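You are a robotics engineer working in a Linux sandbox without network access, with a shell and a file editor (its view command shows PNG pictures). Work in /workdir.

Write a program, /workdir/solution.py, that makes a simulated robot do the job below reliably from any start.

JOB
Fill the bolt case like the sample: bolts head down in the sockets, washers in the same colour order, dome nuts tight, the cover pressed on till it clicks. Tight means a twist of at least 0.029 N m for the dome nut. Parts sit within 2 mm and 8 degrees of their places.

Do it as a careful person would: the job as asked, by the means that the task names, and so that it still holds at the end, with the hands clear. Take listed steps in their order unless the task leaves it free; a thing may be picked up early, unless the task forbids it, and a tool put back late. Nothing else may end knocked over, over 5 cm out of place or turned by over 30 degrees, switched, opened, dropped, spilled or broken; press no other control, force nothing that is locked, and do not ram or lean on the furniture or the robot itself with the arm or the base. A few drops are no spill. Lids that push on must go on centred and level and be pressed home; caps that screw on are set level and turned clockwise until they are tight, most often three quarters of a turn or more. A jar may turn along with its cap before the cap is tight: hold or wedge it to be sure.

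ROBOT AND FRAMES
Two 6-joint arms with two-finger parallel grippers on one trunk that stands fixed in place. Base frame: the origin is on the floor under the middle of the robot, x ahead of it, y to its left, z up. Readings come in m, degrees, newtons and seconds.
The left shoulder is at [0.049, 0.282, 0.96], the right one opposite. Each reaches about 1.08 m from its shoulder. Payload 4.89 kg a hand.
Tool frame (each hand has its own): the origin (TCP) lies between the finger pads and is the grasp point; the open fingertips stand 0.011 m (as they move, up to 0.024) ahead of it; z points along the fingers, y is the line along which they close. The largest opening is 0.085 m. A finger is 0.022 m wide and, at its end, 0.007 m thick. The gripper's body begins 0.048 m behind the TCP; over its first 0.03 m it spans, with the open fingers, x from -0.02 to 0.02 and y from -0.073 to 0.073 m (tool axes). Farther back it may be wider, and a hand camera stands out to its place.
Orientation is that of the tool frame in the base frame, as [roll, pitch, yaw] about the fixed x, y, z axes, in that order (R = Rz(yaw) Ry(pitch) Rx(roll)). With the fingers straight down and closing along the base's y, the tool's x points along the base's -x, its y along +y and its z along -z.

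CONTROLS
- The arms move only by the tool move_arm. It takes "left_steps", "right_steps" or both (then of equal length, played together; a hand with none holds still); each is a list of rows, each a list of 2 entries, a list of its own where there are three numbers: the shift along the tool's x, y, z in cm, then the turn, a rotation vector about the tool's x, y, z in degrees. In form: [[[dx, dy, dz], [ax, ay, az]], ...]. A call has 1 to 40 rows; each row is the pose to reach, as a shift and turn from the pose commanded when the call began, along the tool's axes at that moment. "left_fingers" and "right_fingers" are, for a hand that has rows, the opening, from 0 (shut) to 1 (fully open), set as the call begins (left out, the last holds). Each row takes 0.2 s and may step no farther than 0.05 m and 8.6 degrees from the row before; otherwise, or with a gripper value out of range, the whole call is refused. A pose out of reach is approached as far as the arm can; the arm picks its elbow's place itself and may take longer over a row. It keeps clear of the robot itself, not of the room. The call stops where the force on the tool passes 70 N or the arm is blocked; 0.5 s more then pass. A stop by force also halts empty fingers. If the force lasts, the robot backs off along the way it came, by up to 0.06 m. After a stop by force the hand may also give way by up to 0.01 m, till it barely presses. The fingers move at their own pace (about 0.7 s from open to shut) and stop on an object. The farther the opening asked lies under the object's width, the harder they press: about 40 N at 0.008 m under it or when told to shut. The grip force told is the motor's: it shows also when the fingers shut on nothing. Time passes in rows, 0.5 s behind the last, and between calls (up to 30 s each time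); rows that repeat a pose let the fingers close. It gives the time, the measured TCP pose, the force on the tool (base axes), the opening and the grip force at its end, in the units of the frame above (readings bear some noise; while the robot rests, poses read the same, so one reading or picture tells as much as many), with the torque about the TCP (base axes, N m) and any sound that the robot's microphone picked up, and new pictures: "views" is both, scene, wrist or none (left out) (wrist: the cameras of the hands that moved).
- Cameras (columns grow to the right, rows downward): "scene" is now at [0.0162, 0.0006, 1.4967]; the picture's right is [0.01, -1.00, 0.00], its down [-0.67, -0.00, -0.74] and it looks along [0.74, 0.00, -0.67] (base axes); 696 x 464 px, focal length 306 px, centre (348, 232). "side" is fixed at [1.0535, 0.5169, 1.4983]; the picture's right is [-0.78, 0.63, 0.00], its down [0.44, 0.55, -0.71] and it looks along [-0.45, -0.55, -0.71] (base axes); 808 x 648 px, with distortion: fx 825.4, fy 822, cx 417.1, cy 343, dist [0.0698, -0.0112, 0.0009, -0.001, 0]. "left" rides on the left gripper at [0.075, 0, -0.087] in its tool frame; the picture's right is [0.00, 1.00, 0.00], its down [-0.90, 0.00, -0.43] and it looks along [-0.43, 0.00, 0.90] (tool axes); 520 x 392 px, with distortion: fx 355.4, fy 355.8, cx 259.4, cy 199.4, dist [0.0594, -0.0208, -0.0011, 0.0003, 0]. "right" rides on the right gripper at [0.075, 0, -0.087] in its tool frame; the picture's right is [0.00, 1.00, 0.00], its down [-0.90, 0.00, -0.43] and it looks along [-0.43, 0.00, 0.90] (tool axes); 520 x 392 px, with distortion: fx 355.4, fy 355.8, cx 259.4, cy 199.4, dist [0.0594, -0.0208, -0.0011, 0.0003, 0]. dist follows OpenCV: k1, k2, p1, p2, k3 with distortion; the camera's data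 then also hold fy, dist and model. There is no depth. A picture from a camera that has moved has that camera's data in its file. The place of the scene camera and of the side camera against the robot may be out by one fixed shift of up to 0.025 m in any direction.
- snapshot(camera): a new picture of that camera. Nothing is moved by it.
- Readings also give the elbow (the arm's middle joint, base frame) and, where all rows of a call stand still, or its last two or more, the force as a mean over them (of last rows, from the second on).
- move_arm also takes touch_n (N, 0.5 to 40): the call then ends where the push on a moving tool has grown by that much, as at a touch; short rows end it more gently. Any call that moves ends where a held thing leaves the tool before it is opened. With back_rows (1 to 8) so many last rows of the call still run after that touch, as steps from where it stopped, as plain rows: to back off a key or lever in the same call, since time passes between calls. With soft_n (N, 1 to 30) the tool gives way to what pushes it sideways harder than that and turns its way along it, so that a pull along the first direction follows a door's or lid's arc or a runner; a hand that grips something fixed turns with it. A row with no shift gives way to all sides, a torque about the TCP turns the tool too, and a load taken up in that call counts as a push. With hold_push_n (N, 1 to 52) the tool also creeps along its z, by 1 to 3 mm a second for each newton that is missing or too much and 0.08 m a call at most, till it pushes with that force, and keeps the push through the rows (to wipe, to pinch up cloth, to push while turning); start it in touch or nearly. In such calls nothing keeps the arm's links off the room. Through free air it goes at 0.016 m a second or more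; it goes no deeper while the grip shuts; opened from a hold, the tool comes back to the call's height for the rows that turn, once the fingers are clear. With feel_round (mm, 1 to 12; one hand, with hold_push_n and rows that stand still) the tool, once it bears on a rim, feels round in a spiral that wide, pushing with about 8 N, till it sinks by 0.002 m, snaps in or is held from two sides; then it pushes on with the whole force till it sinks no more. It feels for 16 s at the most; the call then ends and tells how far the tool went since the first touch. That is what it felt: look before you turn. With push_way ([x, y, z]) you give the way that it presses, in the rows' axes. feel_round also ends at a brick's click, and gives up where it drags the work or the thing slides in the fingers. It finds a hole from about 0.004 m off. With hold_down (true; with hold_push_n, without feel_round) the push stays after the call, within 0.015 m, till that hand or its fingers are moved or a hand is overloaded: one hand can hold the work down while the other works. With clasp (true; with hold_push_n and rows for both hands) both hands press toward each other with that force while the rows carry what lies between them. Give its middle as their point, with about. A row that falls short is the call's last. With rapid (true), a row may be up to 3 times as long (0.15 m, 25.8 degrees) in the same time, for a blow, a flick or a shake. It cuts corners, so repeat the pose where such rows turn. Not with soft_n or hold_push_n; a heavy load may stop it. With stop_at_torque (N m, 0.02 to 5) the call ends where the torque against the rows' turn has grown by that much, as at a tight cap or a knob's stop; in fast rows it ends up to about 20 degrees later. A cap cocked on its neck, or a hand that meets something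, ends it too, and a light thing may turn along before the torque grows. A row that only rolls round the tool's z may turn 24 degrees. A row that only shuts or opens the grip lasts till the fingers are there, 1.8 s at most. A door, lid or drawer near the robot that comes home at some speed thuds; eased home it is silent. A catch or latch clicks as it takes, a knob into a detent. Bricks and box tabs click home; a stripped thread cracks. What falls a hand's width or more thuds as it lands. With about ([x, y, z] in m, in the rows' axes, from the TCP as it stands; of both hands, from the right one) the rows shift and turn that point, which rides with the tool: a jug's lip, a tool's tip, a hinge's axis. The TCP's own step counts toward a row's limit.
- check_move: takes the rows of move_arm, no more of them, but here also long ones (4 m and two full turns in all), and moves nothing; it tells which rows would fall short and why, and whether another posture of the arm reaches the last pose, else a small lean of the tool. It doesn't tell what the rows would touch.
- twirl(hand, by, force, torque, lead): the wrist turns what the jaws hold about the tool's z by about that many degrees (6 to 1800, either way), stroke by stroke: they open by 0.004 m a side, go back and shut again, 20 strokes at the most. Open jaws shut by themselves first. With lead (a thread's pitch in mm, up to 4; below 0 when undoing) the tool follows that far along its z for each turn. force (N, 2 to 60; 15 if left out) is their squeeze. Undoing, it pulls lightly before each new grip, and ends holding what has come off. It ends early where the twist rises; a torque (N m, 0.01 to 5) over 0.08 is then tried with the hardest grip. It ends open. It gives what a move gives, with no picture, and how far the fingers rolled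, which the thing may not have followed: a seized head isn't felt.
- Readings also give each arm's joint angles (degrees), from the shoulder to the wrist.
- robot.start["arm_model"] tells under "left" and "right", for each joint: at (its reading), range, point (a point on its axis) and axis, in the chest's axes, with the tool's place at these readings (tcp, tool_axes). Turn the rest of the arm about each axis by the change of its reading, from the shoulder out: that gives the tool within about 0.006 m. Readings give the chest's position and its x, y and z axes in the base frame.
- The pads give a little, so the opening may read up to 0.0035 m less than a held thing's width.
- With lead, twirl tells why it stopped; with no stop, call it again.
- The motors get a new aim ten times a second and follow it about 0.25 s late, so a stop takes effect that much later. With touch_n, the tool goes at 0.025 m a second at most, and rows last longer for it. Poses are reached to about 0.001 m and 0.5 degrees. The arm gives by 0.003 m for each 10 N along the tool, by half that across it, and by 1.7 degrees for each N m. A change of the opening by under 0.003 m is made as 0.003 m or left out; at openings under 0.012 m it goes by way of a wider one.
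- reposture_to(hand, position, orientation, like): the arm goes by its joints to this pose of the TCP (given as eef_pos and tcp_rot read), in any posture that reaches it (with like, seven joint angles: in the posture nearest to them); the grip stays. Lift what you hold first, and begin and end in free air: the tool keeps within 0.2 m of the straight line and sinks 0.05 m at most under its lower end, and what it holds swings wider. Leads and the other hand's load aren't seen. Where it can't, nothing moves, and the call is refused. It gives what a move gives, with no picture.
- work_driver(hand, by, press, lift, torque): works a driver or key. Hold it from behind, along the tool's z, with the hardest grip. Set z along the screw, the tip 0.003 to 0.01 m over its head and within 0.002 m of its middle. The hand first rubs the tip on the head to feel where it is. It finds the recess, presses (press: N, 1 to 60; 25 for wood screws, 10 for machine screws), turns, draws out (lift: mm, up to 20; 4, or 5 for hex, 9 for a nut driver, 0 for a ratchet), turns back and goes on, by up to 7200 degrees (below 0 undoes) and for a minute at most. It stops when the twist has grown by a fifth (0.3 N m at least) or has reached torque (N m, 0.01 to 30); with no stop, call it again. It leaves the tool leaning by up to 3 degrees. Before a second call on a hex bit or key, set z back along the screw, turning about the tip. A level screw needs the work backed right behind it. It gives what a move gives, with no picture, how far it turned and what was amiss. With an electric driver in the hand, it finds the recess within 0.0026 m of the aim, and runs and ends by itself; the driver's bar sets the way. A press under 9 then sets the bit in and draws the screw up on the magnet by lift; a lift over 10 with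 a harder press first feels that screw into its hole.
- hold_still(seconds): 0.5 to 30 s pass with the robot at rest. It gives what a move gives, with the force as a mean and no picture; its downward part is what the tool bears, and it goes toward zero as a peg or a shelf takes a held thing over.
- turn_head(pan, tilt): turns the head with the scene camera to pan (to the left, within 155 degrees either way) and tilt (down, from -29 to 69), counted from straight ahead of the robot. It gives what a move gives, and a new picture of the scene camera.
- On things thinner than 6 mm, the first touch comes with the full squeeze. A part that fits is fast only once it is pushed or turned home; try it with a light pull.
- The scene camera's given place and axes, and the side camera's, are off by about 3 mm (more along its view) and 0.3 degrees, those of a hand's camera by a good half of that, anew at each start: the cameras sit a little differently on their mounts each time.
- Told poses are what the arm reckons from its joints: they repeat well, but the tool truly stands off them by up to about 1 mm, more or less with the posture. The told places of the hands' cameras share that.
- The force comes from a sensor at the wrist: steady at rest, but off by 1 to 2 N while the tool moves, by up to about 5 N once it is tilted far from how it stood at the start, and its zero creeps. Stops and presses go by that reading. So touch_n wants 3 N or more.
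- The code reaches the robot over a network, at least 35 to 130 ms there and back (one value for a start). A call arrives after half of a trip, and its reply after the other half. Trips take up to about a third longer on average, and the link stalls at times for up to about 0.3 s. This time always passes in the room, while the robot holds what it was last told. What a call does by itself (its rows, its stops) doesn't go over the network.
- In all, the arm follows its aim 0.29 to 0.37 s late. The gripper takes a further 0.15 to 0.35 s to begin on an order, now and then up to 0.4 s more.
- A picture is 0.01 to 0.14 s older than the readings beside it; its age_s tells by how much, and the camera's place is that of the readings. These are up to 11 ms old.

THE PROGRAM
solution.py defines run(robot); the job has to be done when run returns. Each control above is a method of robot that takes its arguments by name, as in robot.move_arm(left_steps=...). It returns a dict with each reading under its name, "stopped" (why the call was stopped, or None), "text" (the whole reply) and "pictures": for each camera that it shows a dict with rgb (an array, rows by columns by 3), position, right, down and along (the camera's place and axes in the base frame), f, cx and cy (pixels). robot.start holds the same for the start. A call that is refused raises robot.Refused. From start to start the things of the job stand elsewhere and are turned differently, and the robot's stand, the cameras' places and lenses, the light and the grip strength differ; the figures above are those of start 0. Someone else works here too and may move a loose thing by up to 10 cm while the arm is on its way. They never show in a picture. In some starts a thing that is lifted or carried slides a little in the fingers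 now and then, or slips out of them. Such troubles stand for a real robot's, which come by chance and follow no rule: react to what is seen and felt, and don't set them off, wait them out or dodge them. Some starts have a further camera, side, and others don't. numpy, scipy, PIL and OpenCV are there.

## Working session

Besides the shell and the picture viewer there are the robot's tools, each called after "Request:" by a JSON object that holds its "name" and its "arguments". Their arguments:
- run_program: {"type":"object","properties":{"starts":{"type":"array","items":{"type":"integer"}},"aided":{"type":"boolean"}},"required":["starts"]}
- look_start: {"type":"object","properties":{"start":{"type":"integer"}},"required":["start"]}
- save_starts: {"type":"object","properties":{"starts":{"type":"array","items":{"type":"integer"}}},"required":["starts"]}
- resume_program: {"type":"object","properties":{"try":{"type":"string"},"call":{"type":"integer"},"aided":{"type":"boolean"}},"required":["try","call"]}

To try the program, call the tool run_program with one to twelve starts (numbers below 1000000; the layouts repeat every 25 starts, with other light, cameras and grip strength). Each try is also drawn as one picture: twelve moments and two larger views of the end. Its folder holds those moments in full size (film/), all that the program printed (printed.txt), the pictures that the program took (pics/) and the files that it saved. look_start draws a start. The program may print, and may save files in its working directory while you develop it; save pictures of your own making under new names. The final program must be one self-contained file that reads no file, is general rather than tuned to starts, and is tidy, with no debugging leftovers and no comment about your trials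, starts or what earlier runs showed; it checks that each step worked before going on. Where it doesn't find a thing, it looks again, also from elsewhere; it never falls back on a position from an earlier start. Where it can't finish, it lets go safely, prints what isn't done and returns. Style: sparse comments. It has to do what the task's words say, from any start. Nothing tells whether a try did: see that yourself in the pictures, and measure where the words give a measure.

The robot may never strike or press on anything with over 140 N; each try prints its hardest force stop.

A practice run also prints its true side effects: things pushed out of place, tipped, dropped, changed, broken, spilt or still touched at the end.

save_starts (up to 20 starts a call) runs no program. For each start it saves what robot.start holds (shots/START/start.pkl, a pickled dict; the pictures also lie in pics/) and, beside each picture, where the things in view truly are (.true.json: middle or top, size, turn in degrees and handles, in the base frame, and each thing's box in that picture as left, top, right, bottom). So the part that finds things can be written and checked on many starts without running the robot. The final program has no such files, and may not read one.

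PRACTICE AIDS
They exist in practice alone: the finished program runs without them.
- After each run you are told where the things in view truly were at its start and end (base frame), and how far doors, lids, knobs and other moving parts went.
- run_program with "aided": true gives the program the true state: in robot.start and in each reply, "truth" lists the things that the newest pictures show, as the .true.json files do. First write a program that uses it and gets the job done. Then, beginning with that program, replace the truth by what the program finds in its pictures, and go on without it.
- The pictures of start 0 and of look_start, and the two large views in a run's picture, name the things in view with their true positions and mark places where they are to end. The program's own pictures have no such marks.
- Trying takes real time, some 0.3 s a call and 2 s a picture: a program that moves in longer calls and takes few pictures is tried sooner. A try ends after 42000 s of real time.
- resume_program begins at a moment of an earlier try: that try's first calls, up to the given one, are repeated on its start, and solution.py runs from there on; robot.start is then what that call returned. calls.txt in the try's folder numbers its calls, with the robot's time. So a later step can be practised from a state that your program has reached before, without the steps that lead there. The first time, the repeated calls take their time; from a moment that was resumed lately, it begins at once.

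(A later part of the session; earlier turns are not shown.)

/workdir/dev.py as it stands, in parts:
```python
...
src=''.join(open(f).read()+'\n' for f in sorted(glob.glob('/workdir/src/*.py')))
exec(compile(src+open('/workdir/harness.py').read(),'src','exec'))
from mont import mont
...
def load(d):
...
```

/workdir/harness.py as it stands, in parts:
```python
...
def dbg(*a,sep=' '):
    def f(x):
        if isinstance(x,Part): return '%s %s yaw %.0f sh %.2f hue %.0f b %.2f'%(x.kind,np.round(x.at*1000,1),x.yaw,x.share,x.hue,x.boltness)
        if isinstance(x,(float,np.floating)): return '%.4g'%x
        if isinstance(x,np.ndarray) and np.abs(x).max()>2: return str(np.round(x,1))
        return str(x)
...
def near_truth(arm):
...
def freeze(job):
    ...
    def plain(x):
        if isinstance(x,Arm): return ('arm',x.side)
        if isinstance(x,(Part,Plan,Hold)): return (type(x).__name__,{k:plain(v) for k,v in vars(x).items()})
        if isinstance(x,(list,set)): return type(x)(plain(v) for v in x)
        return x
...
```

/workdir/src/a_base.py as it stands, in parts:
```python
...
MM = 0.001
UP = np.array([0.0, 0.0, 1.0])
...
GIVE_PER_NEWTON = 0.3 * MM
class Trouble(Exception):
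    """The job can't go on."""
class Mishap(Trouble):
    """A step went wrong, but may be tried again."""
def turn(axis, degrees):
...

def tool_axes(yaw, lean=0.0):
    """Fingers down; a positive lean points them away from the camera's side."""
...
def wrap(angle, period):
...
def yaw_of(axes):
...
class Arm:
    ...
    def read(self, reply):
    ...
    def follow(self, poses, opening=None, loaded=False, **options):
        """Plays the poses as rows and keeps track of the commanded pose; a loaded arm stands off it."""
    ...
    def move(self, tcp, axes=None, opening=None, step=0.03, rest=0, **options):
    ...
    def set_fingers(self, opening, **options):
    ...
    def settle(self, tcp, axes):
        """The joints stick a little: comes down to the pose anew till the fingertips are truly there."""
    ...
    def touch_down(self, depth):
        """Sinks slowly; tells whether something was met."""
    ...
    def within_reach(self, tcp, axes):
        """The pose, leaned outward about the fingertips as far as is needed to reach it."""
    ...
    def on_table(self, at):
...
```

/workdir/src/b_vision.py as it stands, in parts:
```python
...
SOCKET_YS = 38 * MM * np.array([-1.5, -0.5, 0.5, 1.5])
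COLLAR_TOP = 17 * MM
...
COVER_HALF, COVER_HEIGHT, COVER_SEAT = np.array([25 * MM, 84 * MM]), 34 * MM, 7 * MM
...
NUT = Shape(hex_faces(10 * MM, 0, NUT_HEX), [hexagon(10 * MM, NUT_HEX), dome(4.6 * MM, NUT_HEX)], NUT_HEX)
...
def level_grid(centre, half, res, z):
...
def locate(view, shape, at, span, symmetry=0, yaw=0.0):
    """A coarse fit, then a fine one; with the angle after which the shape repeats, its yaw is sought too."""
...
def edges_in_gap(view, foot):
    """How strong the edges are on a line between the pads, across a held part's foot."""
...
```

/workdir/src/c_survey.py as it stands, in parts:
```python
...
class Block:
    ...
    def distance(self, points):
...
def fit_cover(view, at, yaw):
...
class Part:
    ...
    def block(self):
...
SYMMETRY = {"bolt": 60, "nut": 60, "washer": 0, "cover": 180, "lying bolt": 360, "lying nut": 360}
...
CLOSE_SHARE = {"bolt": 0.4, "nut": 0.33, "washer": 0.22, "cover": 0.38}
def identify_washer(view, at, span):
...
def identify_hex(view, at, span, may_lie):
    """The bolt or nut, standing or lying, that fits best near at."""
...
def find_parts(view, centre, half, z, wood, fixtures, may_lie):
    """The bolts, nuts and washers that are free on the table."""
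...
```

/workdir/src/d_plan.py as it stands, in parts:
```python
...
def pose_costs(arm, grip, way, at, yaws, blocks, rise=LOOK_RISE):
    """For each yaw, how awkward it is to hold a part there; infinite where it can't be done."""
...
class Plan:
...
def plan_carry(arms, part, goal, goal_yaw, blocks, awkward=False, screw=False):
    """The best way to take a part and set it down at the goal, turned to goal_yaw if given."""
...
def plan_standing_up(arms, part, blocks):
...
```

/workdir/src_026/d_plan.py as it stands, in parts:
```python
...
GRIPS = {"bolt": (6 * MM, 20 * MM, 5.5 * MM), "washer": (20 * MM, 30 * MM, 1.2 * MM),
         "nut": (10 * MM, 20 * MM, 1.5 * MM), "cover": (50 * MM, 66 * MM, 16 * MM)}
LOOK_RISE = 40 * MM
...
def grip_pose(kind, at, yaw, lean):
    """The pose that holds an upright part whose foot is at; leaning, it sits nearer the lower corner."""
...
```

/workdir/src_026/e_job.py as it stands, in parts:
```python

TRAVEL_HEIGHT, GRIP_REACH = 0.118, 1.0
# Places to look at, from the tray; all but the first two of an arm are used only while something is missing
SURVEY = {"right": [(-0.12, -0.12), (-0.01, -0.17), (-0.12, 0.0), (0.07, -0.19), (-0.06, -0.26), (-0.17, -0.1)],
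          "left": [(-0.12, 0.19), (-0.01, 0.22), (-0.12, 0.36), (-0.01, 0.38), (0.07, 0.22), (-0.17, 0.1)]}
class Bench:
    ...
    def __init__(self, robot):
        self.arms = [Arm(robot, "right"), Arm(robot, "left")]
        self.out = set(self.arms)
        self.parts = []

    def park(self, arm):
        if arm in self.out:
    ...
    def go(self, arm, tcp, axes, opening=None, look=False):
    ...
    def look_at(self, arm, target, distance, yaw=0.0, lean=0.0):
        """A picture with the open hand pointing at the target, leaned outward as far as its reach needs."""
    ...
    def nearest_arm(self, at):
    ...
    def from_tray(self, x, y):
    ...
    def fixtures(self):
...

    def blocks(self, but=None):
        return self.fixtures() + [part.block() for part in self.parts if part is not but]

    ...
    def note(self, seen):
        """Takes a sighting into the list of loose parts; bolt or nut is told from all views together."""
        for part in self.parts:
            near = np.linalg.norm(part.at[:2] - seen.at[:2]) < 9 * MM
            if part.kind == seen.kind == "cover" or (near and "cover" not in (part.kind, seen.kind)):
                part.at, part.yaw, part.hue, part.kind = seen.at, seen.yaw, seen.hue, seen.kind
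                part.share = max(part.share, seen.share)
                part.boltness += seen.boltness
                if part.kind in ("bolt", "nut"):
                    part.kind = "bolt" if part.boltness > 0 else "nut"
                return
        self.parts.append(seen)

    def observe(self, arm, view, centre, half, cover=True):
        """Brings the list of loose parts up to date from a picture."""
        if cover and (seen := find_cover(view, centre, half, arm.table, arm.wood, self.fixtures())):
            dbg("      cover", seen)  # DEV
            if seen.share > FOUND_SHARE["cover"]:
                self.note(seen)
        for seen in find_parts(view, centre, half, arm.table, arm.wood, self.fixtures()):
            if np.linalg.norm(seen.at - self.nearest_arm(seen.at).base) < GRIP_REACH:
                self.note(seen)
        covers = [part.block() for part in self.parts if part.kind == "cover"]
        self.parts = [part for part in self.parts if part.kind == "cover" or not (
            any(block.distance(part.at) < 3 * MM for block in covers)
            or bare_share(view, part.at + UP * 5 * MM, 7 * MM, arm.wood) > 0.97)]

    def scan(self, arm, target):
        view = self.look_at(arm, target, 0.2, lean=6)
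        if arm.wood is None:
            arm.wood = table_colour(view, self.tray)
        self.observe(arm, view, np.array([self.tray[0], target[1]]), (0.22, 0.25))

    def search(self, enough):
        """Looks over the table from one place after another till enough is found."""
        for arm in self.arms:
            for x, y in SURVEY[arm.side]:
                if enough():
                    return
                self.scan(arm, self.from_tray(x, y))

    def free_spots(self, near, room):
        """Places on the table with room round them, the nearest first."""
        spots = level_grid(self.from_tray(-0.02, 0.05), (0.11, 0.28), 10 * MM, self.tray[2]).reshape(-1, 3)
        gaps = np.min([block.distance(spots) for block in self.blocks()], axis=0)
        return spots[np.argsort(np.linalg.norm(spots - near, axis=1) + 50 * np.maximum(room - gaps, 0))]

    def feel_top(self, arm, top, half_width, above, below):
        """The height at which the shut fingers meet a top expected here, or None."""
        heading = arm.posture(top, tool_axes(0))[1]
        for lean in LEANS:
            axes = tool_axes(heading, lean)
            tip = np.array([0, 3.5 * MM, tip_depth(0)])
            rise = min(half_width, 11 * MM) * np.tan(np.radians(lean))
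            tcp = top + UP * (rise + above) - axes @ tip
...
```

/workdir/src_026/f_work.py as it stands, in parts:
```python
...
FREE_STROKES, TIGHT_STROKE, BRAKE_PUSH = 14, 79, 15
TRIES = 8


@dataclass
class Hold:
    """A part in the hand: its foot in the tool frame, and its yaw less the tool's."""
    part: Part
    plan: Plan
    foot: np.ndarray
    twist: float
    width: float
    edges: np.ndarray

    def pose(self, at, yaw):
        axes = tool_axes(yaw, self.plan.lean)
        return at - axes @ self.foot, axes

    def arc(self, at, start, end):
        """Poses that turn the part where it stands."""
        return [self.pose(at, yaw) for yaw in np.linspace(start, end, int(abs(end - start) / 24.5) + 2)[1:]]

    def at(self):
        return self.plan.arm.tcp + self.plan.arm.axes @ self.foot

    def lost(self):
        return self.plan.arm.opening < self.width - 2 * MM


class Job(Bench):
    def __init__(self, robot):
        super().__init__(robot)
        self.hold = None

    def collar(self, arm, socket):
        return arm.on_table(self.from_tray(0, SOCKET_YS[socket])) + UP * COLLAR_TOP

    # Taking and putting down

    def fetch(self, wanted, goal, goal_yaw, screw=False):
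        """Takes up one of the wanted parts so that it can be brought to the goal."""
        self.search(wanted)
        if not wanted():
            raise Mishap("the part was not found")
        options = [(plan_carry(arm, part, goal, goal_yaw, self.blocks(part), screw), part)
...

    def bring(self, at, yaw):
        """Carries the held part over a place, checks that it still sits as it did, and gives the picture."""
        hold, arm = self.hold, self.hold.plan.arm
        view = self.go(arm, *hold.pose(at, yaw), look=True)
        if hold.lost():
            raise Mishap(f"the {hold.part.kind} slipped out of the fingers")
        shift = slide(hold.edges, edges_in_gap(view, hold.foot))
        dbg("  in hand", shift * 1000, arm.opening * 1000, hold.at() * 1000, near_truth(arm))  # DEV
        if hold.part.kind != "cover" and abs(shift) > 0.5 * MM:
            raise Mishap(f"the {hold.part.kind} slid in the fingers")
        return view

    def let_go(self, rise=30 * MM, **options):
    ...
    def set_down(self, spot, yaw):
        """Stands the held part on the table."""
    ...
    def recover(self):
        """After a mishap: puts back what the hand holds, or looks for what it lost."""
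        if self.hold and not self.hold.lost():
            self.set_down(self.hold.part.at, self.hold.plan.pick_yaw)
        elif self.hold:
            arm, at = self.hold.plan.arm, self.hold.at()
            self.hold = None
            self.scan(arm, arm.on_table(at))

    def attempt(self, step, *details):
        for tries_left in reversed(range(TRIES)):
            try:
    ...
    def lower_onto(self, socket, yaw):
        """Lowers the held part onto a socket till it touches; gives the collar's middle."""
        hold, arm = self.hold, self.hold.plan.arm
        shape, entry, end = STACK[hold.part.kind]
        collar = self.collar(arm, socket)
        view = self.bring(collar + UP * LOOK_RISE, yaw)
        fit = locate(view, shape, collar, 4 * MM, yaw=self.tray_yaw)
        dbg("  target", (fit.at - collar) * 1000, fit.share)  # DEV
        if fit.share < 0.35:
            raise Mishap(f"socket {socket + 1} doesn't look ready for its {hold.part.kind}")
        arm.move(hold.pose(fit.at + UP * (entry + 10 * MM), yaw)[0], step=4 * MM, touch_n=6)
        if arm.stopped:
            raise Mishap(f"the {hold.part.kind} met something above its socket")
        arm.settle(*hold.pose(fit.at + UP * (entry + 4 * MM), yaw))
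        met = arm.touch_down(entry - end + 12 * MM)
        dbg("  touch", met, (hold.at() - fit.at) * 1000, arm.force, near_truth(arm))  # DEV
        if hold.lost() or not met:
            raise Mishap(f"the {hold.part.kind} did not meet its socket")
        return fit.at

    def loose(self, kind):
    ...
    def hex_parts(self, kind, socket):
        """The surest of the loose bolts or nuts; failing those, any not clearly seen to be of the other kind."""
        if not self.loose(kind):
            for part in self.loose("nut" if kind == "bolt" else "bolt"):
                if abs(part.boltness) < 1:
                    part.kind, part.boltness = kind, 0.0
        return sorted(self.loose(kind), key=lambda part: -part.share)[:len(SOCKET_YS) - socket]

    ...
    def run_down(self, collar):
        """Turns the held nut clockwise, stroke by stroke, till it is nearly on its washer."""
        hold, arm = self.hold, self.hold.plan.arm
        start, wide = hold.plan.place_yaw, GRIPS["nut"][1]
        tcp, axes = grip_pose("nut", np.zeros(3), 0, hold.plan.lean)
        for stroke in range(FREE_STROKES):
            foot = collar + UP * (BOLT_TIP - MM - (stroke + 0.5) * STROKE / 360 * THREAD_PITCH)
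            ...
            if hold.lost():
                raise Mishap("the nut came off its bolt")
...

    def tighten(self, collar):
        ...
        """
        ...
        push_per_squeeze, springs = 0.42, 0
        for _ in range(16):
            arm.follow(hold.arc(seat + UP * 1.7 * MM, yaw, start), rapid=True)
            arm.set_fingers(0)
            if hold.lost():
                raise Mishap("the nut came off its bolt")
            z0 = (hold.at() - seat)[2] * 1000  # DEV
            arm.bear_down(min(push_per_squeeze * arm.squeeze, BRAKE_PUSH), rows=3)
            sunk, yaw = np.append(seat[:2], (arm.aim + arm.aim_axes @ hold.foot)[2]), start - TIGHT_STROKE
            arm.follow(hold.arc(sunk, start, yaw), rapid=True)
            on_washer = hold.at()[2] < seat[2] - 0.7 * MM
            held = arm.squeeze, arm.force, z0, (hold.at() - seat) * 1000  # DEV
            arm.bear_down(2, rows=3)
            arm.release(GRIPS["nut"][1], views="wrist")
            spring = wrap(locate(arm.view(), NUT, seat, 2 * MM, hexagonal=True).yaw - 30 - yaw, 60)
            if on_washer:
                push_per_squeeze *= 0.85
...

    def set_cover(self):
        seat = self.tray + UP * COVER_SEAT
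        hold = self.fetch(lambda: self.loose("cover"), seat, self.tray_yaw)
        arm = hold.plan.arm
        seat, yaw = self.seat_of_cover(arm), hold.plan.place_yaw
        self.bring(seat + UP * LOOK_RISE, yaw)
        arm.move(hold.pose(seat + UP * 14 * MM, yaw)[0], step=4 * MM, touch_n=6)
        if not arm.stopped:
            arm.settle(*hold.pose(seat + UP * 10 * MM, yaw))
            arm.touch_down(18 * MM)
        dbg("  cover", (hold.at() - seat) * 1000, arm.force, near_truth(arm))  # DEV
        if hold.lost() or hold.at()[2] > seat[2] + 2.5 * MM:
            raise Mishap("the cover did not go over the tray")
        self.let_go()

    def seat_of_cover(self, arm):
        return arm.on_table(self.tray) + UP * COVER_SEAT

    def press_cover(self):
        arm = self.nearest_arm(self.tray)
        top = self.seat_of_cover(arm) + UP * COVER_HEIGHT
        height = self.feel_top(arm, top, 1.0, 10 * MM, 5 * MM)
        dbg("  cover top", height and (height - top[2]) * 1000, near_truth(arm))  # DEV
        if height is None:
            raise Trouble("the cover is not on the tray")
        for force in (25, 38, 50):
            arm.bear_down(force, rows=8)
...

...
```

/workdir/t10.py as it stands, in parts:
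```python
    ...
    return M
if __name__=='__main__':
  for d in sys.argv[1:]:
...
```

View /workdir/v/a.png

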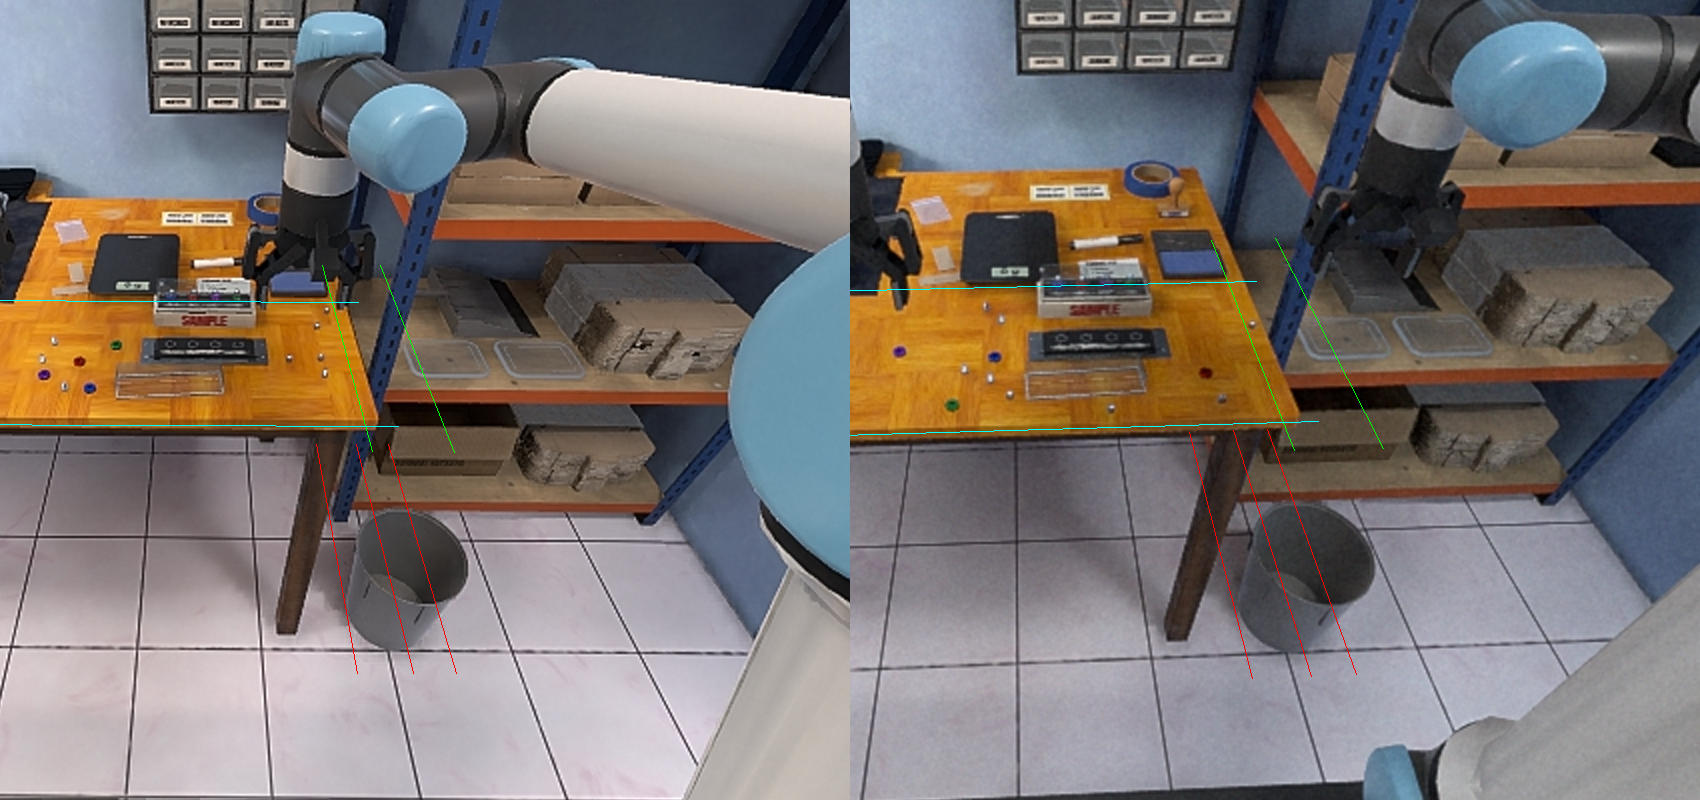

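```bash
cd /workdir && python - <<'E'
p='/workdir/src/e_job.py'; s=open(p).read()
s=s.replace('''TRAVEL_HEIGHT, GRIP_REACH = 0.118, 1.0
''','''TRAVEL_HEIGHT, SEARCH_DEPTH = 0.118, 0.165
''')
s=s.replace('''        self.parts = []

    def park''','''        self.parts, self.may_lie = [], False

    def park''')
s=s.replace('''                part.at, part.yaw, part.hue, part.kind = seen.at, seen.yaw, seen.hue, seen.kind
''','''                part.at, part.yaw, part.hue, part.kind, part.lying = seen.at, seen.yaw, seen.hue, seen.kind, seen.lying
''')
s=s.replace('''        for seen in find_parts(view, centre, half, arm.table, arm.wood, self.fixtures()):
            if np.linalg.norm(seen.at - self.nearest_arm(seen.at).base) < GRIP_REACH:
''','''        for seen in find_parts(view, centre, half, arm.table, arm.wood, self.fixtures(), self.may_lie):
            if seen.at[0] < self.tray[0] + SEARCH_DEPTH:
''')
s=s.replace('''    def scan(self, arm, target):
        view = self.look_at(arm, target, 0.2, lean=6)
''','''    def scan(self, arm, target, distance=0.2, yaw=0.0):
        view = self.look_at(arm, target, distance, yaw, lean=6)
''')
s=s.replace('''    def search(self, enough):
        """Looks over the table from one place after another till enough is found."""
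        for arm in self.arms:
            for x, y in SURVEY[arm.side]:
                if enough():
                    return
                self.scan(arm, self.from_tray(x, y))

    def free_spots(self, near, room):
        """Places on the table with room round them, the nearest first."""
        spots = level_grid(self.from_tray(-0.02, 0.05), (0.11, 0.28), 10 * MM, self.tray[2]).reshape(-1, 3)
        gaps = np.min([block.distance(spots) for block in self.blocks()], axis=0)
        return spots[np.argsort(np.linalg.norm(spots - near, axis=1) + 50 * np.maximum(room - gaps, 0))]
''','''    def search(self, enough):
        """Looks over the table from one place after another till enough is found."""
        for yaw, arm in itertools.product((0, 60), self.arms):
            for x, y in SURVEY[arm.side]:
                if enough():
                    return
                self.scan(arm, self.from_tray(x, y), yaw=-arm.sign * yaw)
            self.may_lie = True

    def free_spots(self, near, room, part=None):
        """Places on the table with room round them, or round the part if it stood there; the nearest first."""
        middle, half = self.from_tray(-0.01, 0.06), np.array([0.115, 0.28])
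        outline = np.zeros((1, 3))
        if part and part.kind == "cover":
            outline = level_grid((0, 0), COVER_HALF, 12 * MM, 0.0).reshape(-1, 3) @ turn("z", part.yaw).T
            half -= np.abs(outline).max(0)[:2] - 20 * MM
        spots = level_grid(middle, half, 10 * MM, self.tray[2]).reshape(-1, 3)
        gaps = np.min([block.distance(spots[:, None] + outline).min(1) for block in self.blocks(part)], axis=0)
        order = np.argsort(np.linalg.norm(spots - near, axis=1))
        return spots[order][gaps[order] >= min(room, gaps.max())]
''')
open(p,'w').write(s)

p='/workdir/src/f_work.py'; s=open(p).read()
a=s.index("@dataclass\nclass Hold"); b=s.index("    def bring(")
new='''@dataclass
class Hold:
    """A part in the hand: its foot in the tool frame, and its yaw less the tool's."""
    part: Part
    plan: Plan
    foot: np.ndarray
    twist: float
    width: float
    edges: np.ndarray

    def pose(self, at, yaw):
        axes = tool_axes(yaw, self.plan.way.lean)
        return at - axes @ self.foot, axes

    def arc(self, at, start, end):
        """Poses that turn the part where it stands."""
        return [self.pose(at, yaw) for yaw in np.linspace(start, end, int(abs(end - start) / 24.5) + 2)[1:]]

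    def at(self):
        return self.plan.arm.tcp + self.plan.arm.axes @ self.foot

    def lost(self):
        return self.plan.arm.opening < self.width - 2 * MM


class Job(Bench):
    def __init__(self, robot):
        super().__init__(robot)
        self.hold = None
        self.tray_offsets = {arm.side: [] for arm in self.arms}

    def collar(self, arm, socket):
        return arm.on_table(self.from_tray(0, SOCKET_YS[socket])) + UP * COLLAR_TOP

    # Taking and putting down

    def fetch(self, wanted, goal, goal_yaw, screw=False):
        """Takes up one of the wanted parts so that it can be brought to the goal."""
        def direct(part, blocks):
            if part.lying:
                return Plan(np.inf)
            return plan_carry(self.arms, part, goal, goal_yaw, blocks, screw=screw)

        for _ in range(6):
            self.search(wanted)
            if not wanted():
                raise Mishap("the part was not found")
            plan, part = min(((direct(part, self.blocks(part)), part) for part in wanted()), key=lambda o: o[0].cost)
            if plan:
                self.pick(part, plan)
                return self.hold
            self.prepare(part, direct)
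        raise Mishap(f"the {part.kind} could not be got ready")

    def prepare(self, part, direct):
        """Brings a part that can't go straight to its goal one step nearer to that."""
        def free(blocks):
            return plan_carry(self.arms, part, part.at, None, blocks, awkward=True)

        if part.lying and (plan := plan_standing_up(self.arms, part, self.blocks(part))):
            return self.stand_up(part, plan)
        if free(self.blocks(part)):
            suits = partial(plan_standing_up, self.arms) if part.lying else direct
            if self.relay(part, self.from_tray(-0.12, 0) * [1, 0, 1], suits):
                return
        for other in sorted(self.parts, key=lambda other: other.block().distance(part.at))[1:3]:
            rest = [block for block in self.blocks(part) if block.at is not other.block().at]
            if free(rest) and self.relay(other, other.at, lambda moved, _: moved.block().distance(part.at) > 0.05):
                return
        self.parts.remove(part)
        raise Mishap(f"a {part.kind} is out of reach")

    def relay(self, part, near, suits):
        """Moves a part to a free place that suits; tells whether there was one."""
        blocks = self.blocks(part)
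        if not plan_carry(self.arms, part, part.at, None, blocks, awkward=True):
            return False
        yaws = range(-180, 180, 30) if part.lying else [part.yaw if part.kind == "cover" else None]
        for spot, yaw in itertools.product(self.free_spots(near, 0.028, part)[:300:5], yaws):
            if suits(replace(part, at=spot, yaw=yaw or 0.0), blocks):
                if plan := plan_carry(self.arms, part, spot, yaw, blocks, awkward=True):
                    dbg("relay to", spot, yaw)  # DEV
                    self.pick(part, plan)
                    self.set_down(spot, plan.place_yaw)
                    return True
        return False

    def stand_up(self, part, plan):
        """Takes a lying part with the hand tipped far one way, and sets it down with the hand tipped the other."""
        self.pick(part, plan)
        hold, arm = self.hold, plan.arm
        spot = hold.part.at - turn("z", hold.part.yaw)[:, 0] * 4 * MM
        hold.foot = arm.axes.T @ (spot + UP * 5 * MM - arm.tcp) * [1, 0, 1]
        hold.plan.way, hold.part.lying = STANDING_UP[part.kind][1], False
        self.set_down(spot, hold.plan.pick_yaw)

    def look_closely(self, arm, view, part):
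        """The part as the picture shows it, or None if it isn't there."""
        at = arm.on_table(part.at)
        if part.kind == "cover":
            seen = fit_cover(view, at, part.yaw)
        elif part.kind == "washer":
            seen = identify_washer(view, at, 5 * MM)
        else:
            seen = identify_hex(view, at, 5 * MM, self.may_lie)
        dbg("  look", seen)  # DEV
        same = part.kind != "washer" or abs(wrap(seen.hue - part.hue, 360)) < 20
        return seen if same and seen.share > CLOSE_SHARE[seen.kind] else None

    def approach(self, part, plan):
        """Goes over a part and looks again; gives the part as it is seen from there, and the yaw to take it at."""
        arm, grip = plan.arm, GRIPS[part.form]
        tcp, axes = plan.way.pose(grip, arm.on_table(part.at), plan.pick_yaw)
        above = UP * 0.1 + axes[:, 0] * 0.03 if part.kind == "cover" else UP * LOOK_RISE
        view = self.go(arm, *arm.within_reach(tcp + above, axes), grip.wide, look=True)
        seen = self.look_closely(arm, view, part)
        self.parts.remove(part)
        if seen is None:
            self.scan(arm, part.at)
            raise Mishap(f"the {part.kind} was not where it had been")
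        self.observe(arm, view, seen.at, (0.07, 0.1) if part.kind == "cover" else (0.05, 0.05), cover=False)
        seen.share = max(seen.share, part.share)
        self.parts = [other for other in self.parts if np.linalg.norm(other.at - seen.at) > 9 * MM] + [seen]
        turned = wrap(seen.yaw - part.yaw, SYMMETRY[part.form]) if grip.period > 15 else 0.0
        if seen.form != part.form or abs(turned) > 30:
            seen.boltness *= 10
            raise Mishap(f"the {part.form} was a {seen.form} at {seen.yaw:.0f} degrees")
        if np.isinf(pose_costs(arm, grip, plan.way, seen.at, [plan.pick_yaw + turned], self.blocks(seen), 0.02)[0]):
            raise Mishap(f"there is no room to grip the {part.kind}")
        return seen, plan.pick_yaw + turned

    def pick(self, part, plan):
        arm, grip = plan.arm, GRIPS[part.form]
        dbg("pick", part, arm.side, plan.cost, plan.way.aside * 1000, plan.way.lean, plan.pick_yaw, plan.place_yaw)  # DEV
        part, yaw = self.approach(part, plan)
        tcp, axes = plan.way.pose(grip, part.at, yaw)
        arm.move(tcp + UP * 25 * MM, axes)
        arm.move(tcp, step=4 * MM, rest=1, touch_n=6)
        if arm.stopped:
            self.may_lie = True
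            raise Mishap(f"the fingers met something above the {part.kind}")
        if part.lying:
            arm.touch_down(5 * MM)
            arm.move(arm.tcp + UP * 0.7 * MM, rest=1)
        arm.set_fingers(grip.width - 5 * MM if part.kind == "cover" else 0, views="wrist")
        dbg("  grip", arm.opening * 1000, arm.squeeze, near_truth(arm))  # DEV
        if not (4 * MM < arm.opening < 18 * MM if part.lying else -3 * MM < arm.opening - grip.width < 1.2 * MM):
            arm.set_fingers(grip.wide)
            self.may_lie = True
            raise Mishap(f"the grip missed the {part.kind}")
        foot = arm.axes.T @ (part.at - arm.tcp) * [1, 0, 1]
        self.parts.remove(part)
        self.hold = Hold(part, replace(plan, pick_yaw=yaw), foot, part.yaw - yaw, arm.opening,
                         edges_in_gap(arm.view(), foot))

'''
s=s[:a]+new+s[b:]
s=s.replace('''            arm, at = self.hold.plan.arm, self.hold.at()
            self.hold = None
            self.scan(arm, arm.on_table(at))
''','''            arm, at = self.hold.plan.arm, self.hold.at()
            self.hold, self.may_lie, known = None, True, len(self.parts)
            for yaw in (0, 50, -50):
                if len(self.parts) <= known:
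                    self.scan(arm, arm.on_table(at), 0.15, yaw)
''')
s=s.replace('''        if fit.share < 0.35:
            raise Mishap(f"socket {socket + 1} doesn't look ready for its {hold.part.kind}")
''','''        if fit.share < 0.35:
            raise Mishap(f"socket {socket + 1} doesn't look ready for its {hold.part.kind}")
        self.tray_offsets[arm.side].append(fit.at - collar)
''')
s=s.replace('''        """The surest of the loose bolts or nuts; failing those, any not clearly seen to be of the other kind."""
        if not self.loose(kind):
            for part in self.loose("nut" if kind == "bolt" else "bolt"):
                if abs(part.boltness) < 1:
                    part.kind, part.boltness = kind, 0.0
''','''        """The surest of the loose bolts or nuts; failing those, the most doubtful of too many of the other kind."""
        others = self.loose("nut" if kind == "bolt" else "bolt")
        if not self.loose(kind) and len(others) > (len(SOCKET_YS) if kind == "bolt" else 0):
            part = min(others, key=lambda part: abs(part.boltness))
            if abs(part.boltness) < 1:
                part.kind, part.boltness = kind, 0.0
''')
s=s.replace('''        start, wide = hold.plan.place_yaw, GRIPS["nut"][1]
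        tcp, axes = grip_pose("nut", np.zeros(3), 0, hold.plan.lean)
''','''        start, wide = hold.plan.place_yaw, GRIPS["nut"].wide
        tcp, axes = hold.plan.way.pose(GRIPS["nut"], np.zeros(3), 0)
''')
a=s.index("        for _ in range(16):\n"); b=s.index("            if on_washer:")
s=s[:a]+'''        for _ in range(16):
            arm.follow(hold.arc(seat + UP * 1.7 * MM, yaw, start), rapid=True)
            arm.set_fingers(0, loaded=True)
            if hold.lost():
                raise Mishap("the nut came off its bolt")
            z0 = (hold.at() - seat)[2] * 1000  # DEV
            push = min(push_per_squeeze * arm.squeeze, BRAKE_PUSH)
            sunk, yaw = seat + UP * (1.7 * MM - push * GIVE_PER_NEWTON), start - TIGHT_STROKE
            arm.follow([hold.pose(sunk, start)] * 3 + hold.arc(sunk, start, yaw), loaded=True, rapid=True)
            on_washer = hold.at()[2] < seat[2] - 0.7 * MM
            held = arm.squeeze, arm.force, z0, (hold.at() - seat) * 1000  # DEV
            arm.follow([hold.pose(np.append(seat[:2], hold.at()[2]), yaw)] * 2, loaded=True)
            arm.set_fingers(GRIPS["nut"].wide, views="wrist")
            spring = wrap(locate(arm.view(), NUT, seat, 2 * MM, SYMMETRY["nut"]).yaw - 30 - yaw, 60)
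'''+s[b:]
a=s.index("    def set_cover"); b=s.index("    def press_cover")
s=s[:a]+'''    def set_cover(self):
        hold = self.fetch(lambda: self.loose("cover"), self.tray + UP * COVER_SEAT, self.tray_yaw)
        arm, yaw = hold.plan.arm, hold.plan.place_yaw
        seat = self.seat_of_cover(arm)
        self.bring(seat + UP * LOOK_RISE, yaw)
        for x, y in ((0, 0), (0, 1.3), (0, -1.3), (1, 0), (-1, 0)):
            aim = seat + turn("z", self.tray_yaw) @ [x, y, 0] * MM
            arm.move(hold.pose(aim + UP * 14 * MM, yaw)[0], step=4 * MM, touch_n=6)
            if arm.stopped:
                break
            arm.settle(*hold.pose(aim + UP * 10 * MM, yaw))
            arm.touch_down(18 * MM)
            dbg("  cover", (hold.at() - seat) * 1000, arm.force, near_truth(arm))  # DEV
            if hold.lost():
                break
            if hold.at()[2] < seat[2] + 2.3 * MM:
                return self.let_go()
            arm.move(arm.aim + UP * 10 * MM)
        raise Mishap("the cover did not go over the tray")

    def seat_of_cover(self, arm):
        """Where the cover's foot ends, as this arm has seen the sockets."""
        offset = np.median(self.tray_offsets[arm.side] or [np.zeros(3)], axis=0)
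        return arm.on_table(self.tray + offset) + UP * COVER_SEAT

'''+s[b:]
open(p,'w').write(s)
p='/workdir/harness.py'; s=open(p).read()
s=s.replace("(x.kind,np.round","(x.form,np.round").replace("isinstance(x,(Part,Plan,Hold))","isinstance(x,(Part,Plan,Hold,Way))")
open(p,'w').write(s)
E
grep -E "  cover |cover top|target" runs/026_start{2,6,7,8,9,10,14,18,22}/debug.txt | grep -v "cover cover" | grep -E "cover" | cut -c1-170
```

```text
runs/026_start2/debug.txt:[449]   cover [ 0.3521 -0.2014  1.202 ] [0.  0.4 1.6] wash(800,14,820 y-3 t0) bolt(800,-24,821 y27 t0) wash(800,-24,820 y11 t0) bolt(800,14,821 
runs/026_start2/debug.txt:[454]   cover top 1.206 bolt(800,-24,821 y27 t0) wash(800,-24,820 y11 t0) nut(800,-24,829 y-158 t0) cove(800,-5,825 y-90 t0)
runs/026_start6/debug.txt:[482]   cover [ 0.4 -0.2  6. ] [0.2 1.3 0.1] bolt(800,-36,821 y-93 t0) wash(800,-37,820 y175 t0) bolt(800,-74,821 y-34 t0) wash(799,-74,820 y-14
runs/026_start6/debug.txt:[497]   cover [ 0.3314 -0.1814  1.1   ] [0.4 1.6 0.4] bolt(800,-36,821 y-93 t0) wash(800,-37,820 y175 t0) bolt(800,-74,821 y-34 t0) wash(799,-74
runs/026_start6/debug.txt:[503]   cover top 1.106 bolt(800,-74,821 y-34 t0) wash(799,-74,820 y-149 t0) nut(800,-74,829 y-53 t0) cove(800,-55,825 y-90 t0)
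runs/026_start7/debug.txt:[445]   cover [-0.2775 -0.2871  1.2993] [-1.3  0.1  0.9] bolt(800,13,821 y146 t0) wash(800,14,820 y-104 t0) wash(800,-24,820 y-44 t0) bolt(800,-
runs/026_start7/debug.txt:[451]   cover top 1.176 wash(800,-24,820 y-44 t0) bolt(800,-25,821 y146 t0) nut(800,-25,829 y-145 t0) cove(801,-6,825 y-90 t0)
runs/026_start8/debug.txt:[432]   cover [-0.0302 -0.5393  1.2001] [1.9 0.  1.2] bolt(850,-24,821 y146 t0) wash(849,14,820 y1 t0) wash(850,-24,820 y-30 t0) bolt(850,14,821
runs/026_start8/debug.txt:[438]   cover top 1.212 bolt(850,-24,821 y146 t0) wash(850,-24,820 y-30 t0) nut(850,-24,829 y-35 t0) cove(850,-6,825 y-90 t0)
runs/026_start9/debug.txt:[427]   cover [ 0.9 -0.4  3.9] [ 0.7  0.1 -0.5] bolt(800,64,821 y-153 t0) bolt(800,26,821 y-92 t0) wash(800,26,820 y-134 t0) nut(800,26,829 y59 
runs/026_start9/debug.txt:[440]   cover [-0.  -0.5  4.1] [ 0.  -0.3  1.5] bolt(800,64,821 y-153 t0) bolt(800,26,821 y-92 t0) wash(799,26,820 y-134 t0) nut(800,26,829 y59 
runs/026_start9/debug.txt:[453]   cover [ 1.  -1.   3.2] [ 0.5 -1.2 -0.4] bolt(800,26,821 y-92 t0) wash(799,26,820 y-134 t0) nut(800,26,829 y59 t0) cove(799,46,827 y90 t0
runs/026_start9/debug.txt:[474]   cover [0.9078 0.1465 1.3   ] [-0.2  0.2  1. ] bolt(800,64,821 y-153 t0) bolt(800,26,821 y-92 t0) wash(799,26,820 y-134 t0) nut(800,26,82
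runs/026_start9/debug.txt:[480]   cover top 1.182 bolt(800,26,821 y-92 t0) wash(799,26,820 y-134 t0) nut(800,26,829 y59 t0) cove(799,46,825 y90 t0)
runs/026_start10/debug.txt:[465]   cover [0.2662 0.1571 1.1028] [0.4 0.7 1.6] bolt(800,63,821 y35 t0) wash(800,64,820 y-54 t0) bolt(800,25,821 y-153 t0) wash(800,26,820 y
runs/026_start10/debug.txt:[471]   cover top 1.188 bolt(800,25,821 y-153 t0) wash(800,26,820 y24 t0) nut(800,25,829 y159 t0) cove(801,45,825 y-90 t0)
runs/026_start14/debug.txt:[477]   cover [-0.3  0.7  2.2] [-0.4  0.3 -0.2] bolt(750,-24,821 y-34 t0) wash(751,14,820 y15 t0) bolt(750,14,821 y146 t0) wash(750,-24,820 y14
runs/026_start14/debug.txt:[483]   cover top 0.8936 bolt(750,-24,821 y-34 t0) wash(750,-24,820 y143 t0) nut(750,-24,829 y36 t0) cove(750,-6,825 y90 t0)
runs/026_start18/debug.txt:[435]   cover [ 0.5 -0.   3.2] [ 0.2 -0.1  1. ] bolt(900,-87,821 y26 t0) wash(900,-86,820 y13 t0) wash(900,-124,820 y169 t0) nut(900,-87,829 y-
runs/026_start18/debug.txt:[452]   cover [ 0.4856 -0.2377  1.1019] [1.  0.1 1.4] bolt(900,-87,821 y26 t0) wash(900,-86,820 y13 t0) bolt(900,-125,821 y87 t0) wash(900,-124
runs/026_start18/debug.txt:[457]   cover top 1.088 bolt(900,-125,821 y87 t0) wash(900,-124,820 y169 t0) nut(900,-125,829 y-161 t0) cove(900,-105,825 y90 t0)
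runs/026_start22/debug.txt:[436]   cover [-0.2  0.2  3.4] [0.6 0.5 1.5] bolt(800,64,821 y27 t0) wash(800,64,820 y-20 t0) bolt(800,26,821 y-153 t0) wash(799,25,820 y-153 t
runs/026_start22/debug.txt:[449]   cover [-0.3247  0.1314  1.1999] [0.5 0.1 0.9] bolt(800,64,821 y27 t0) wash(800,64,820 y-20 t0) bolt(800,26,821 y-153 t0) wash(800,25,82
runs/026_start22/debug.txt:[455]   cover top 1.1 bolt(800,26,821 y-153 t0) wash(800,25,820 y-153 t0) nut(800,26,829 y142 t0) cove(800,45,825 y-90 t0)
```

```bash
cd /workdir && python - <<'E'
p='/workdir/src/e_job.py'; s=open(p).read()
s=s.replace('''    def blocks(self, but=None):
        return self.fixtures() + [part.block() for part in self.parts if part is not but]''','''    def blocks(self, *but):
        return self.fixtures() + [part.block() for part in self.parts if part not in but]''')
open(p,'w').write(s)
p='/workdir/src/f_work.py'; s=open(p).read()
s=s.replace('''        for other in sorted(self.parts, key=lambda other: other.block().distance(part.at))[1:3]:
            rest = [block for block in self.blocks(part) if block.at is not other.block().at]
            if free(rest) and self.relay(other, other.at, lambda moved, _: moved.block().distance(part.at) > 0.05):
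                return
''','''        for other in sorted(self.parts, key=lambda other: other.block().distance(part.at))[1:3]:
            if free(self.blocks(part, other)):
                if self.relay(other, other.at, lambda moved, _: moved.block().distance(part.at) > 0.05):
                    return
''')
s=s.replace('''        if free(self.blocks(part)):
            suits = partial(plan_standing_up, self.arms) if part.lying else direct
            if self.relay(part, self.from_tray(-0.12, 0) * [1, 0, 1], suits):
                return
''','''        suits = partial(plan_standing_up, self.arms) if part.lying else direct
        if self.relay(part, self.from_tray(-0.12, 0) * [1, 0, 1], suits):
            return
''')
s=s.replace('''        def free(blocks):
            return plan_carry(self.arms, part, part.at, None, blocks, awkward=True)

''','')
s=s.replace("            if free(self.blocks(part, other)):\n","            if plan_carry(self.arms, part, part.at, None, self.blocks(part, other), awkward=True):\n")
s=s.replace('raise Mishap("the part was not found")','raise Trouble("the part was not found")')
s=s.replace("foot, part.yaw - yaw, arm.opening,","foot, part.yaw - yaw_of(arm.axes), arm.opening,")
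s=s.replace("TRIES = 8","TRIES = 10")
open(p,'w').write(s)
E
cat > t12.py <<'E'
"""Monte Carlo of the planner"""
from dev import *
import collections
class R: 
    def __init__(s,st): s.start=st
st=pickle.load(open('shots/0/start.pkl','rb'))
def make(tx,ty):
    job=Job(R(st)); job.tray=np.array([tx,ty,.8]); job.tray_yaw=0; job.sample=job.from_tray(.095,0)
    for a in job.arms: a.table=.8
    return job
if __name__=='__main__':
  if sys.argv[1]=='sockets':
    for tx in (.75,.9,.92):
      for ty in (-.105,-.055,-.005,.045):
        job=make(tx,ty); out=[]
        for kind in ('bolt','washer','nut','cover'):
            for k in range(4 if kind!='cover' else 1):
                p=Part(kind,np.array([tx-.12,0,.8]),10,1); goal=job.collar(job.arms[0],k) if kind!='cover' else job.tray+UP*COVER_SEAT
                plan=plan_carry(job.arms,p,goal,{'bolt':30,'cover':0}.get(kind),job.blocks(),screw=kind=='nut')
                out.append('%s%d'%(plan.arm.side[0],plan.way.lean) if plan else 'NO')
            out.append('|')
        print(tx,ty,*out)
  else:
    rng=np.random.default_rng(int(sys.argv[2])); C=collections.Counter(); t0=time.time()
    for n in range(int(sys.argv[3])):
        job=make(rng.choice([.8,.9,.9]),rng.choice([-.105,-.055,-.005,.045]))
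        cover=Part('cover',job.from_tray(rng.uniform(-.1,-.08),rng.uniform(-.08,.08)),rng.uniform(-7,7),1); job.parts=[cover]
        lying=sys.argv[1]=='lying'
        while True:
            at=job.from_tray(rng.uniform(-.14,.125),rng.uniform(-.24,.35)) if not lying else job.from_tray(rng.uniform(-.14,.1),rng.uniform(-.15,.2))
            d=min(b.distance(at) for b in job.blocks()[1:]); 
            if (0.02<d<0.04 or (d>.02 and at[0]>.96)) if not lying else (d>.009 and job.blocks()[0].distance(at)>.009): break
        kind=rng.choice(['bolt','nut','washer'][:2 if lying else 3]); p=Part(str(kind),at,rng.uniform(0,360),1,lying=lying); job.parts.append(p)
        while len(job.parts)<9:
            q=job.from_tray(rng.uniform(-.14,.125),rng.uniform(-.24,.35))
            if min(b.distance(q) for b in job.blocks())>.024: job.parts.append(Part('washer',q,0,1))
        goal=job.collar(job.arms[0],rng.integers(4)); log=[]
        def pick(part,plan): job.parts.remove(part); job.hold=(part,plan); log.append(('cover' if part.kind=='cover' else 'self' if part.kind==kind and part.share==1 else 'other',plan.way))
        def set_down(spot,yaw):
            part,plan=job.hold; job.parts.append(replace(part,at=spot,yaw=part.yaw+yaw-plan.pick_yaw))
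        def stand_up(part,plan): part.lying=False; log.append(('stand',None))
        job.pick,job.set_down,job.stand_up,job.search=pick,set_down,stand_up,lambda e:None
        p.hue=7
        try: job.fetch(lambda:[q for q in job.parts if q.hue==7],goal,30 if kind=='bolt' else None,kind=='nut'); C[' '.join(a for a,_ in log)]+=1
        except Trouble as e: C['FAIL']+=1; print(p.form,job.tray[:2],np.round(at-job.tray,3)[:2],'%.0f'%p.yaw,e,[a for a,_ in log])
        for a,w in log[:-1]:
            if w: C[(w.lean,round(w.aside*1000))]+=1
    print(C,time.time()-t0)
E
sed -i 's/^        yaws = range(-180, 180, 30) if part.lying/&/' src/f_work.py; python t12.py sockets; (OMP_NUM_THREADS=1 python t12.py up 1 150 & OMP_NUM_THREADS=1 python t12.py lying 1 80; wait)
```

```text
0.75 -0.105 r0 l0 l0 l0 | r0 r0 r0 r0 | r0 l0 l0 l0 | l0 |
0.75 -0.055 l0 l0 l0 l0 | r0 r0 r0 r0 | l0 l0 l0 l0 | l0 |
0.75 -0.005 l0 l0 l0 l0 | r0 r0 r0 r0 | l0 l0 l0 l0 | l0 |
0.75 0.045 l0 l0 l0 l0 | r0 r0 r0 r0 | l0 l0 l0 l0 | l0 |
0.9 -0.105 r0 r0 r5 r5 | r0 r0 r5 r5 | r0 r0 r5 r10 | r0 |
0.9 -0.055 r0 r5 r5 l10 | r0 r5 r5 l10 | r0 r5 r10 l20 | r10 |
0.9 -0.005 r5 r10 l10 l5 | r5 r10 l10 l5 | r5 r15 l15 l10 | l20 |
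0.9 0.045 l10 l10 l5 l0 | l10 l10 l5 l0 | l20 l15 l5 l0 | l10 |
0.92 -0.105 r0 r5 r5 r10 | r0 r5 r5 r10 | r0 r5 r10 r20 | r10 |
0.92 -0.055 r5 r10 r10 l15 | r5 r10 r10 l15 | r5 r15 NO NO | r20 |
0.92 -0.005 r10 r15 l15 l10 | r10 r15 l15 l10 | r15 NO NO l20 | NO |
0.92 0.045 l15 l15 l10 l5 | l15 l10 l10 l5 | NO NO l15 l10 | NO |
lying nut [ 0.9   -0.055] [ 0.054 -0.03 ] 71 a nut is out of reach []
lying nut [ 0.9   -0.055] [-0.047  0.065] 36 a nut is out of reach []
lying bolt [0.9   0.045] [-0.027  0.13 ] 202 a bolt is out of reach []
lying nut [ 0.9   -0.055] [ 0.049 -0.024] 133 a nut is out of reach []
lying nut [0.9   0.045] [ 0.052 -0.034] 40 a nut is out of reach []
lying bolt [ 0.8   -0.055] [ 0.057 -0.067] 231 a bolt is out of reach []
lying nut [ 0.9   -0.055] [0.049 0.04 ] 298 a nut is out of reach []
lying bolt [ 0.9   -0.005] [0.087 0.113] 315 a bolt is out of reach []
lying bolt [0.8   0.045] [-0.047 -0.064] 203 a bolt is out of reach []
lying nut [ 0.9   -0.005] [ 0.045 -0.002] 316 a nut is out of reach []
lying nut [ 0.8   -0.055] [ 0.05  -0.083] 201 a nut is out of reach []
lying bolt [0.9   0.045] [0.051 0.093] 10 a bolt is out of reach []
lying bolt [ 0.9   -0.055] [0.055 0.089] 49 a bolt is out of reach []
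lying bolt [0.9   0.045] [0.043 0.114] 150 a bolt is out of reach []
lying bolt [ 0.9   -0.005] [ 0.053 -0.027] 4 a bolt is out of reach []
lying bolt [ 0.9   -0.105] [0.088 0.107] 49 a bolt is out of reach []
lying bolt [ 0.9   -0.105] [0.068 0.126] 276 a bolt is out of reach []
lying bolt [ 0.9   -0.005] [ 0.094 -0.099] 71 a bolt is out of reach []
lying nut [ 0.9   -0.105] [0.037 0.122] 55 a nut is out of reach []
lying bolt [ 0.9   -0.005] [ 0.087 -0.108] 272 a bolt is out of reach []
Counter({'self stand self': 45, (0, 0): 42, 'FAIL': 20, (0, -8): 8, 'stand self': 7, 'cover self stand self': 6, (0, 8): 3, (15, 5): 1, (20, 5): 1, 'stand self self': 1, (35, 8): 1, (10, 8): 1, 'cover stand self': 1, (27, 8): 1, (5, 2): 1}) 13.428612470626831
nut [ 0.9   -0.105] [0.125 0.115] 324 a nut is out of reach []
nut [ 0.9   -0.055] [ 0.034 -0.108] 1 a nut is out of reach []
bolt [ 0.9   -0.055] [0.112 0.111] 158 a bolt is out of reach []
washer [ 0.8   -0.055] [0.027 0.107] 351 a washer is out of reach []
bolt [ 0.9   -0.055] [0.122 0.11 ] 211 a bolt is out of reach []
nut [ 0.8   -0.055] [ 0.013 -0.119] 97 a nut is out of reach []
nut [0.9   0.045] [ 0.003 -0.115] 9 a nut is out of reach []
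washer [ 0.8   -0.105] [0.01  0.116] 64 a washer is out of reach []
washer [ 0.8   -0.005] [ 0.021 -0.107] 82 a washer is out of reach []
nut [ 0.8   -0.005] [0.005 0.112] 266 a nut is out of reach []
Counter({'self': 111, 'self self': 29, 'FAIL': 10, (20, 5): 6, (15, 5): 3, (0, -8): 3, (27, 8): 3, (27, 0): 3, (35, 8): 2, (20, 0): 2, (20, 8): 2, (-10, 0): 2, (10, 0): 2, (-30, 0): 1}) 19.575068950653076
```

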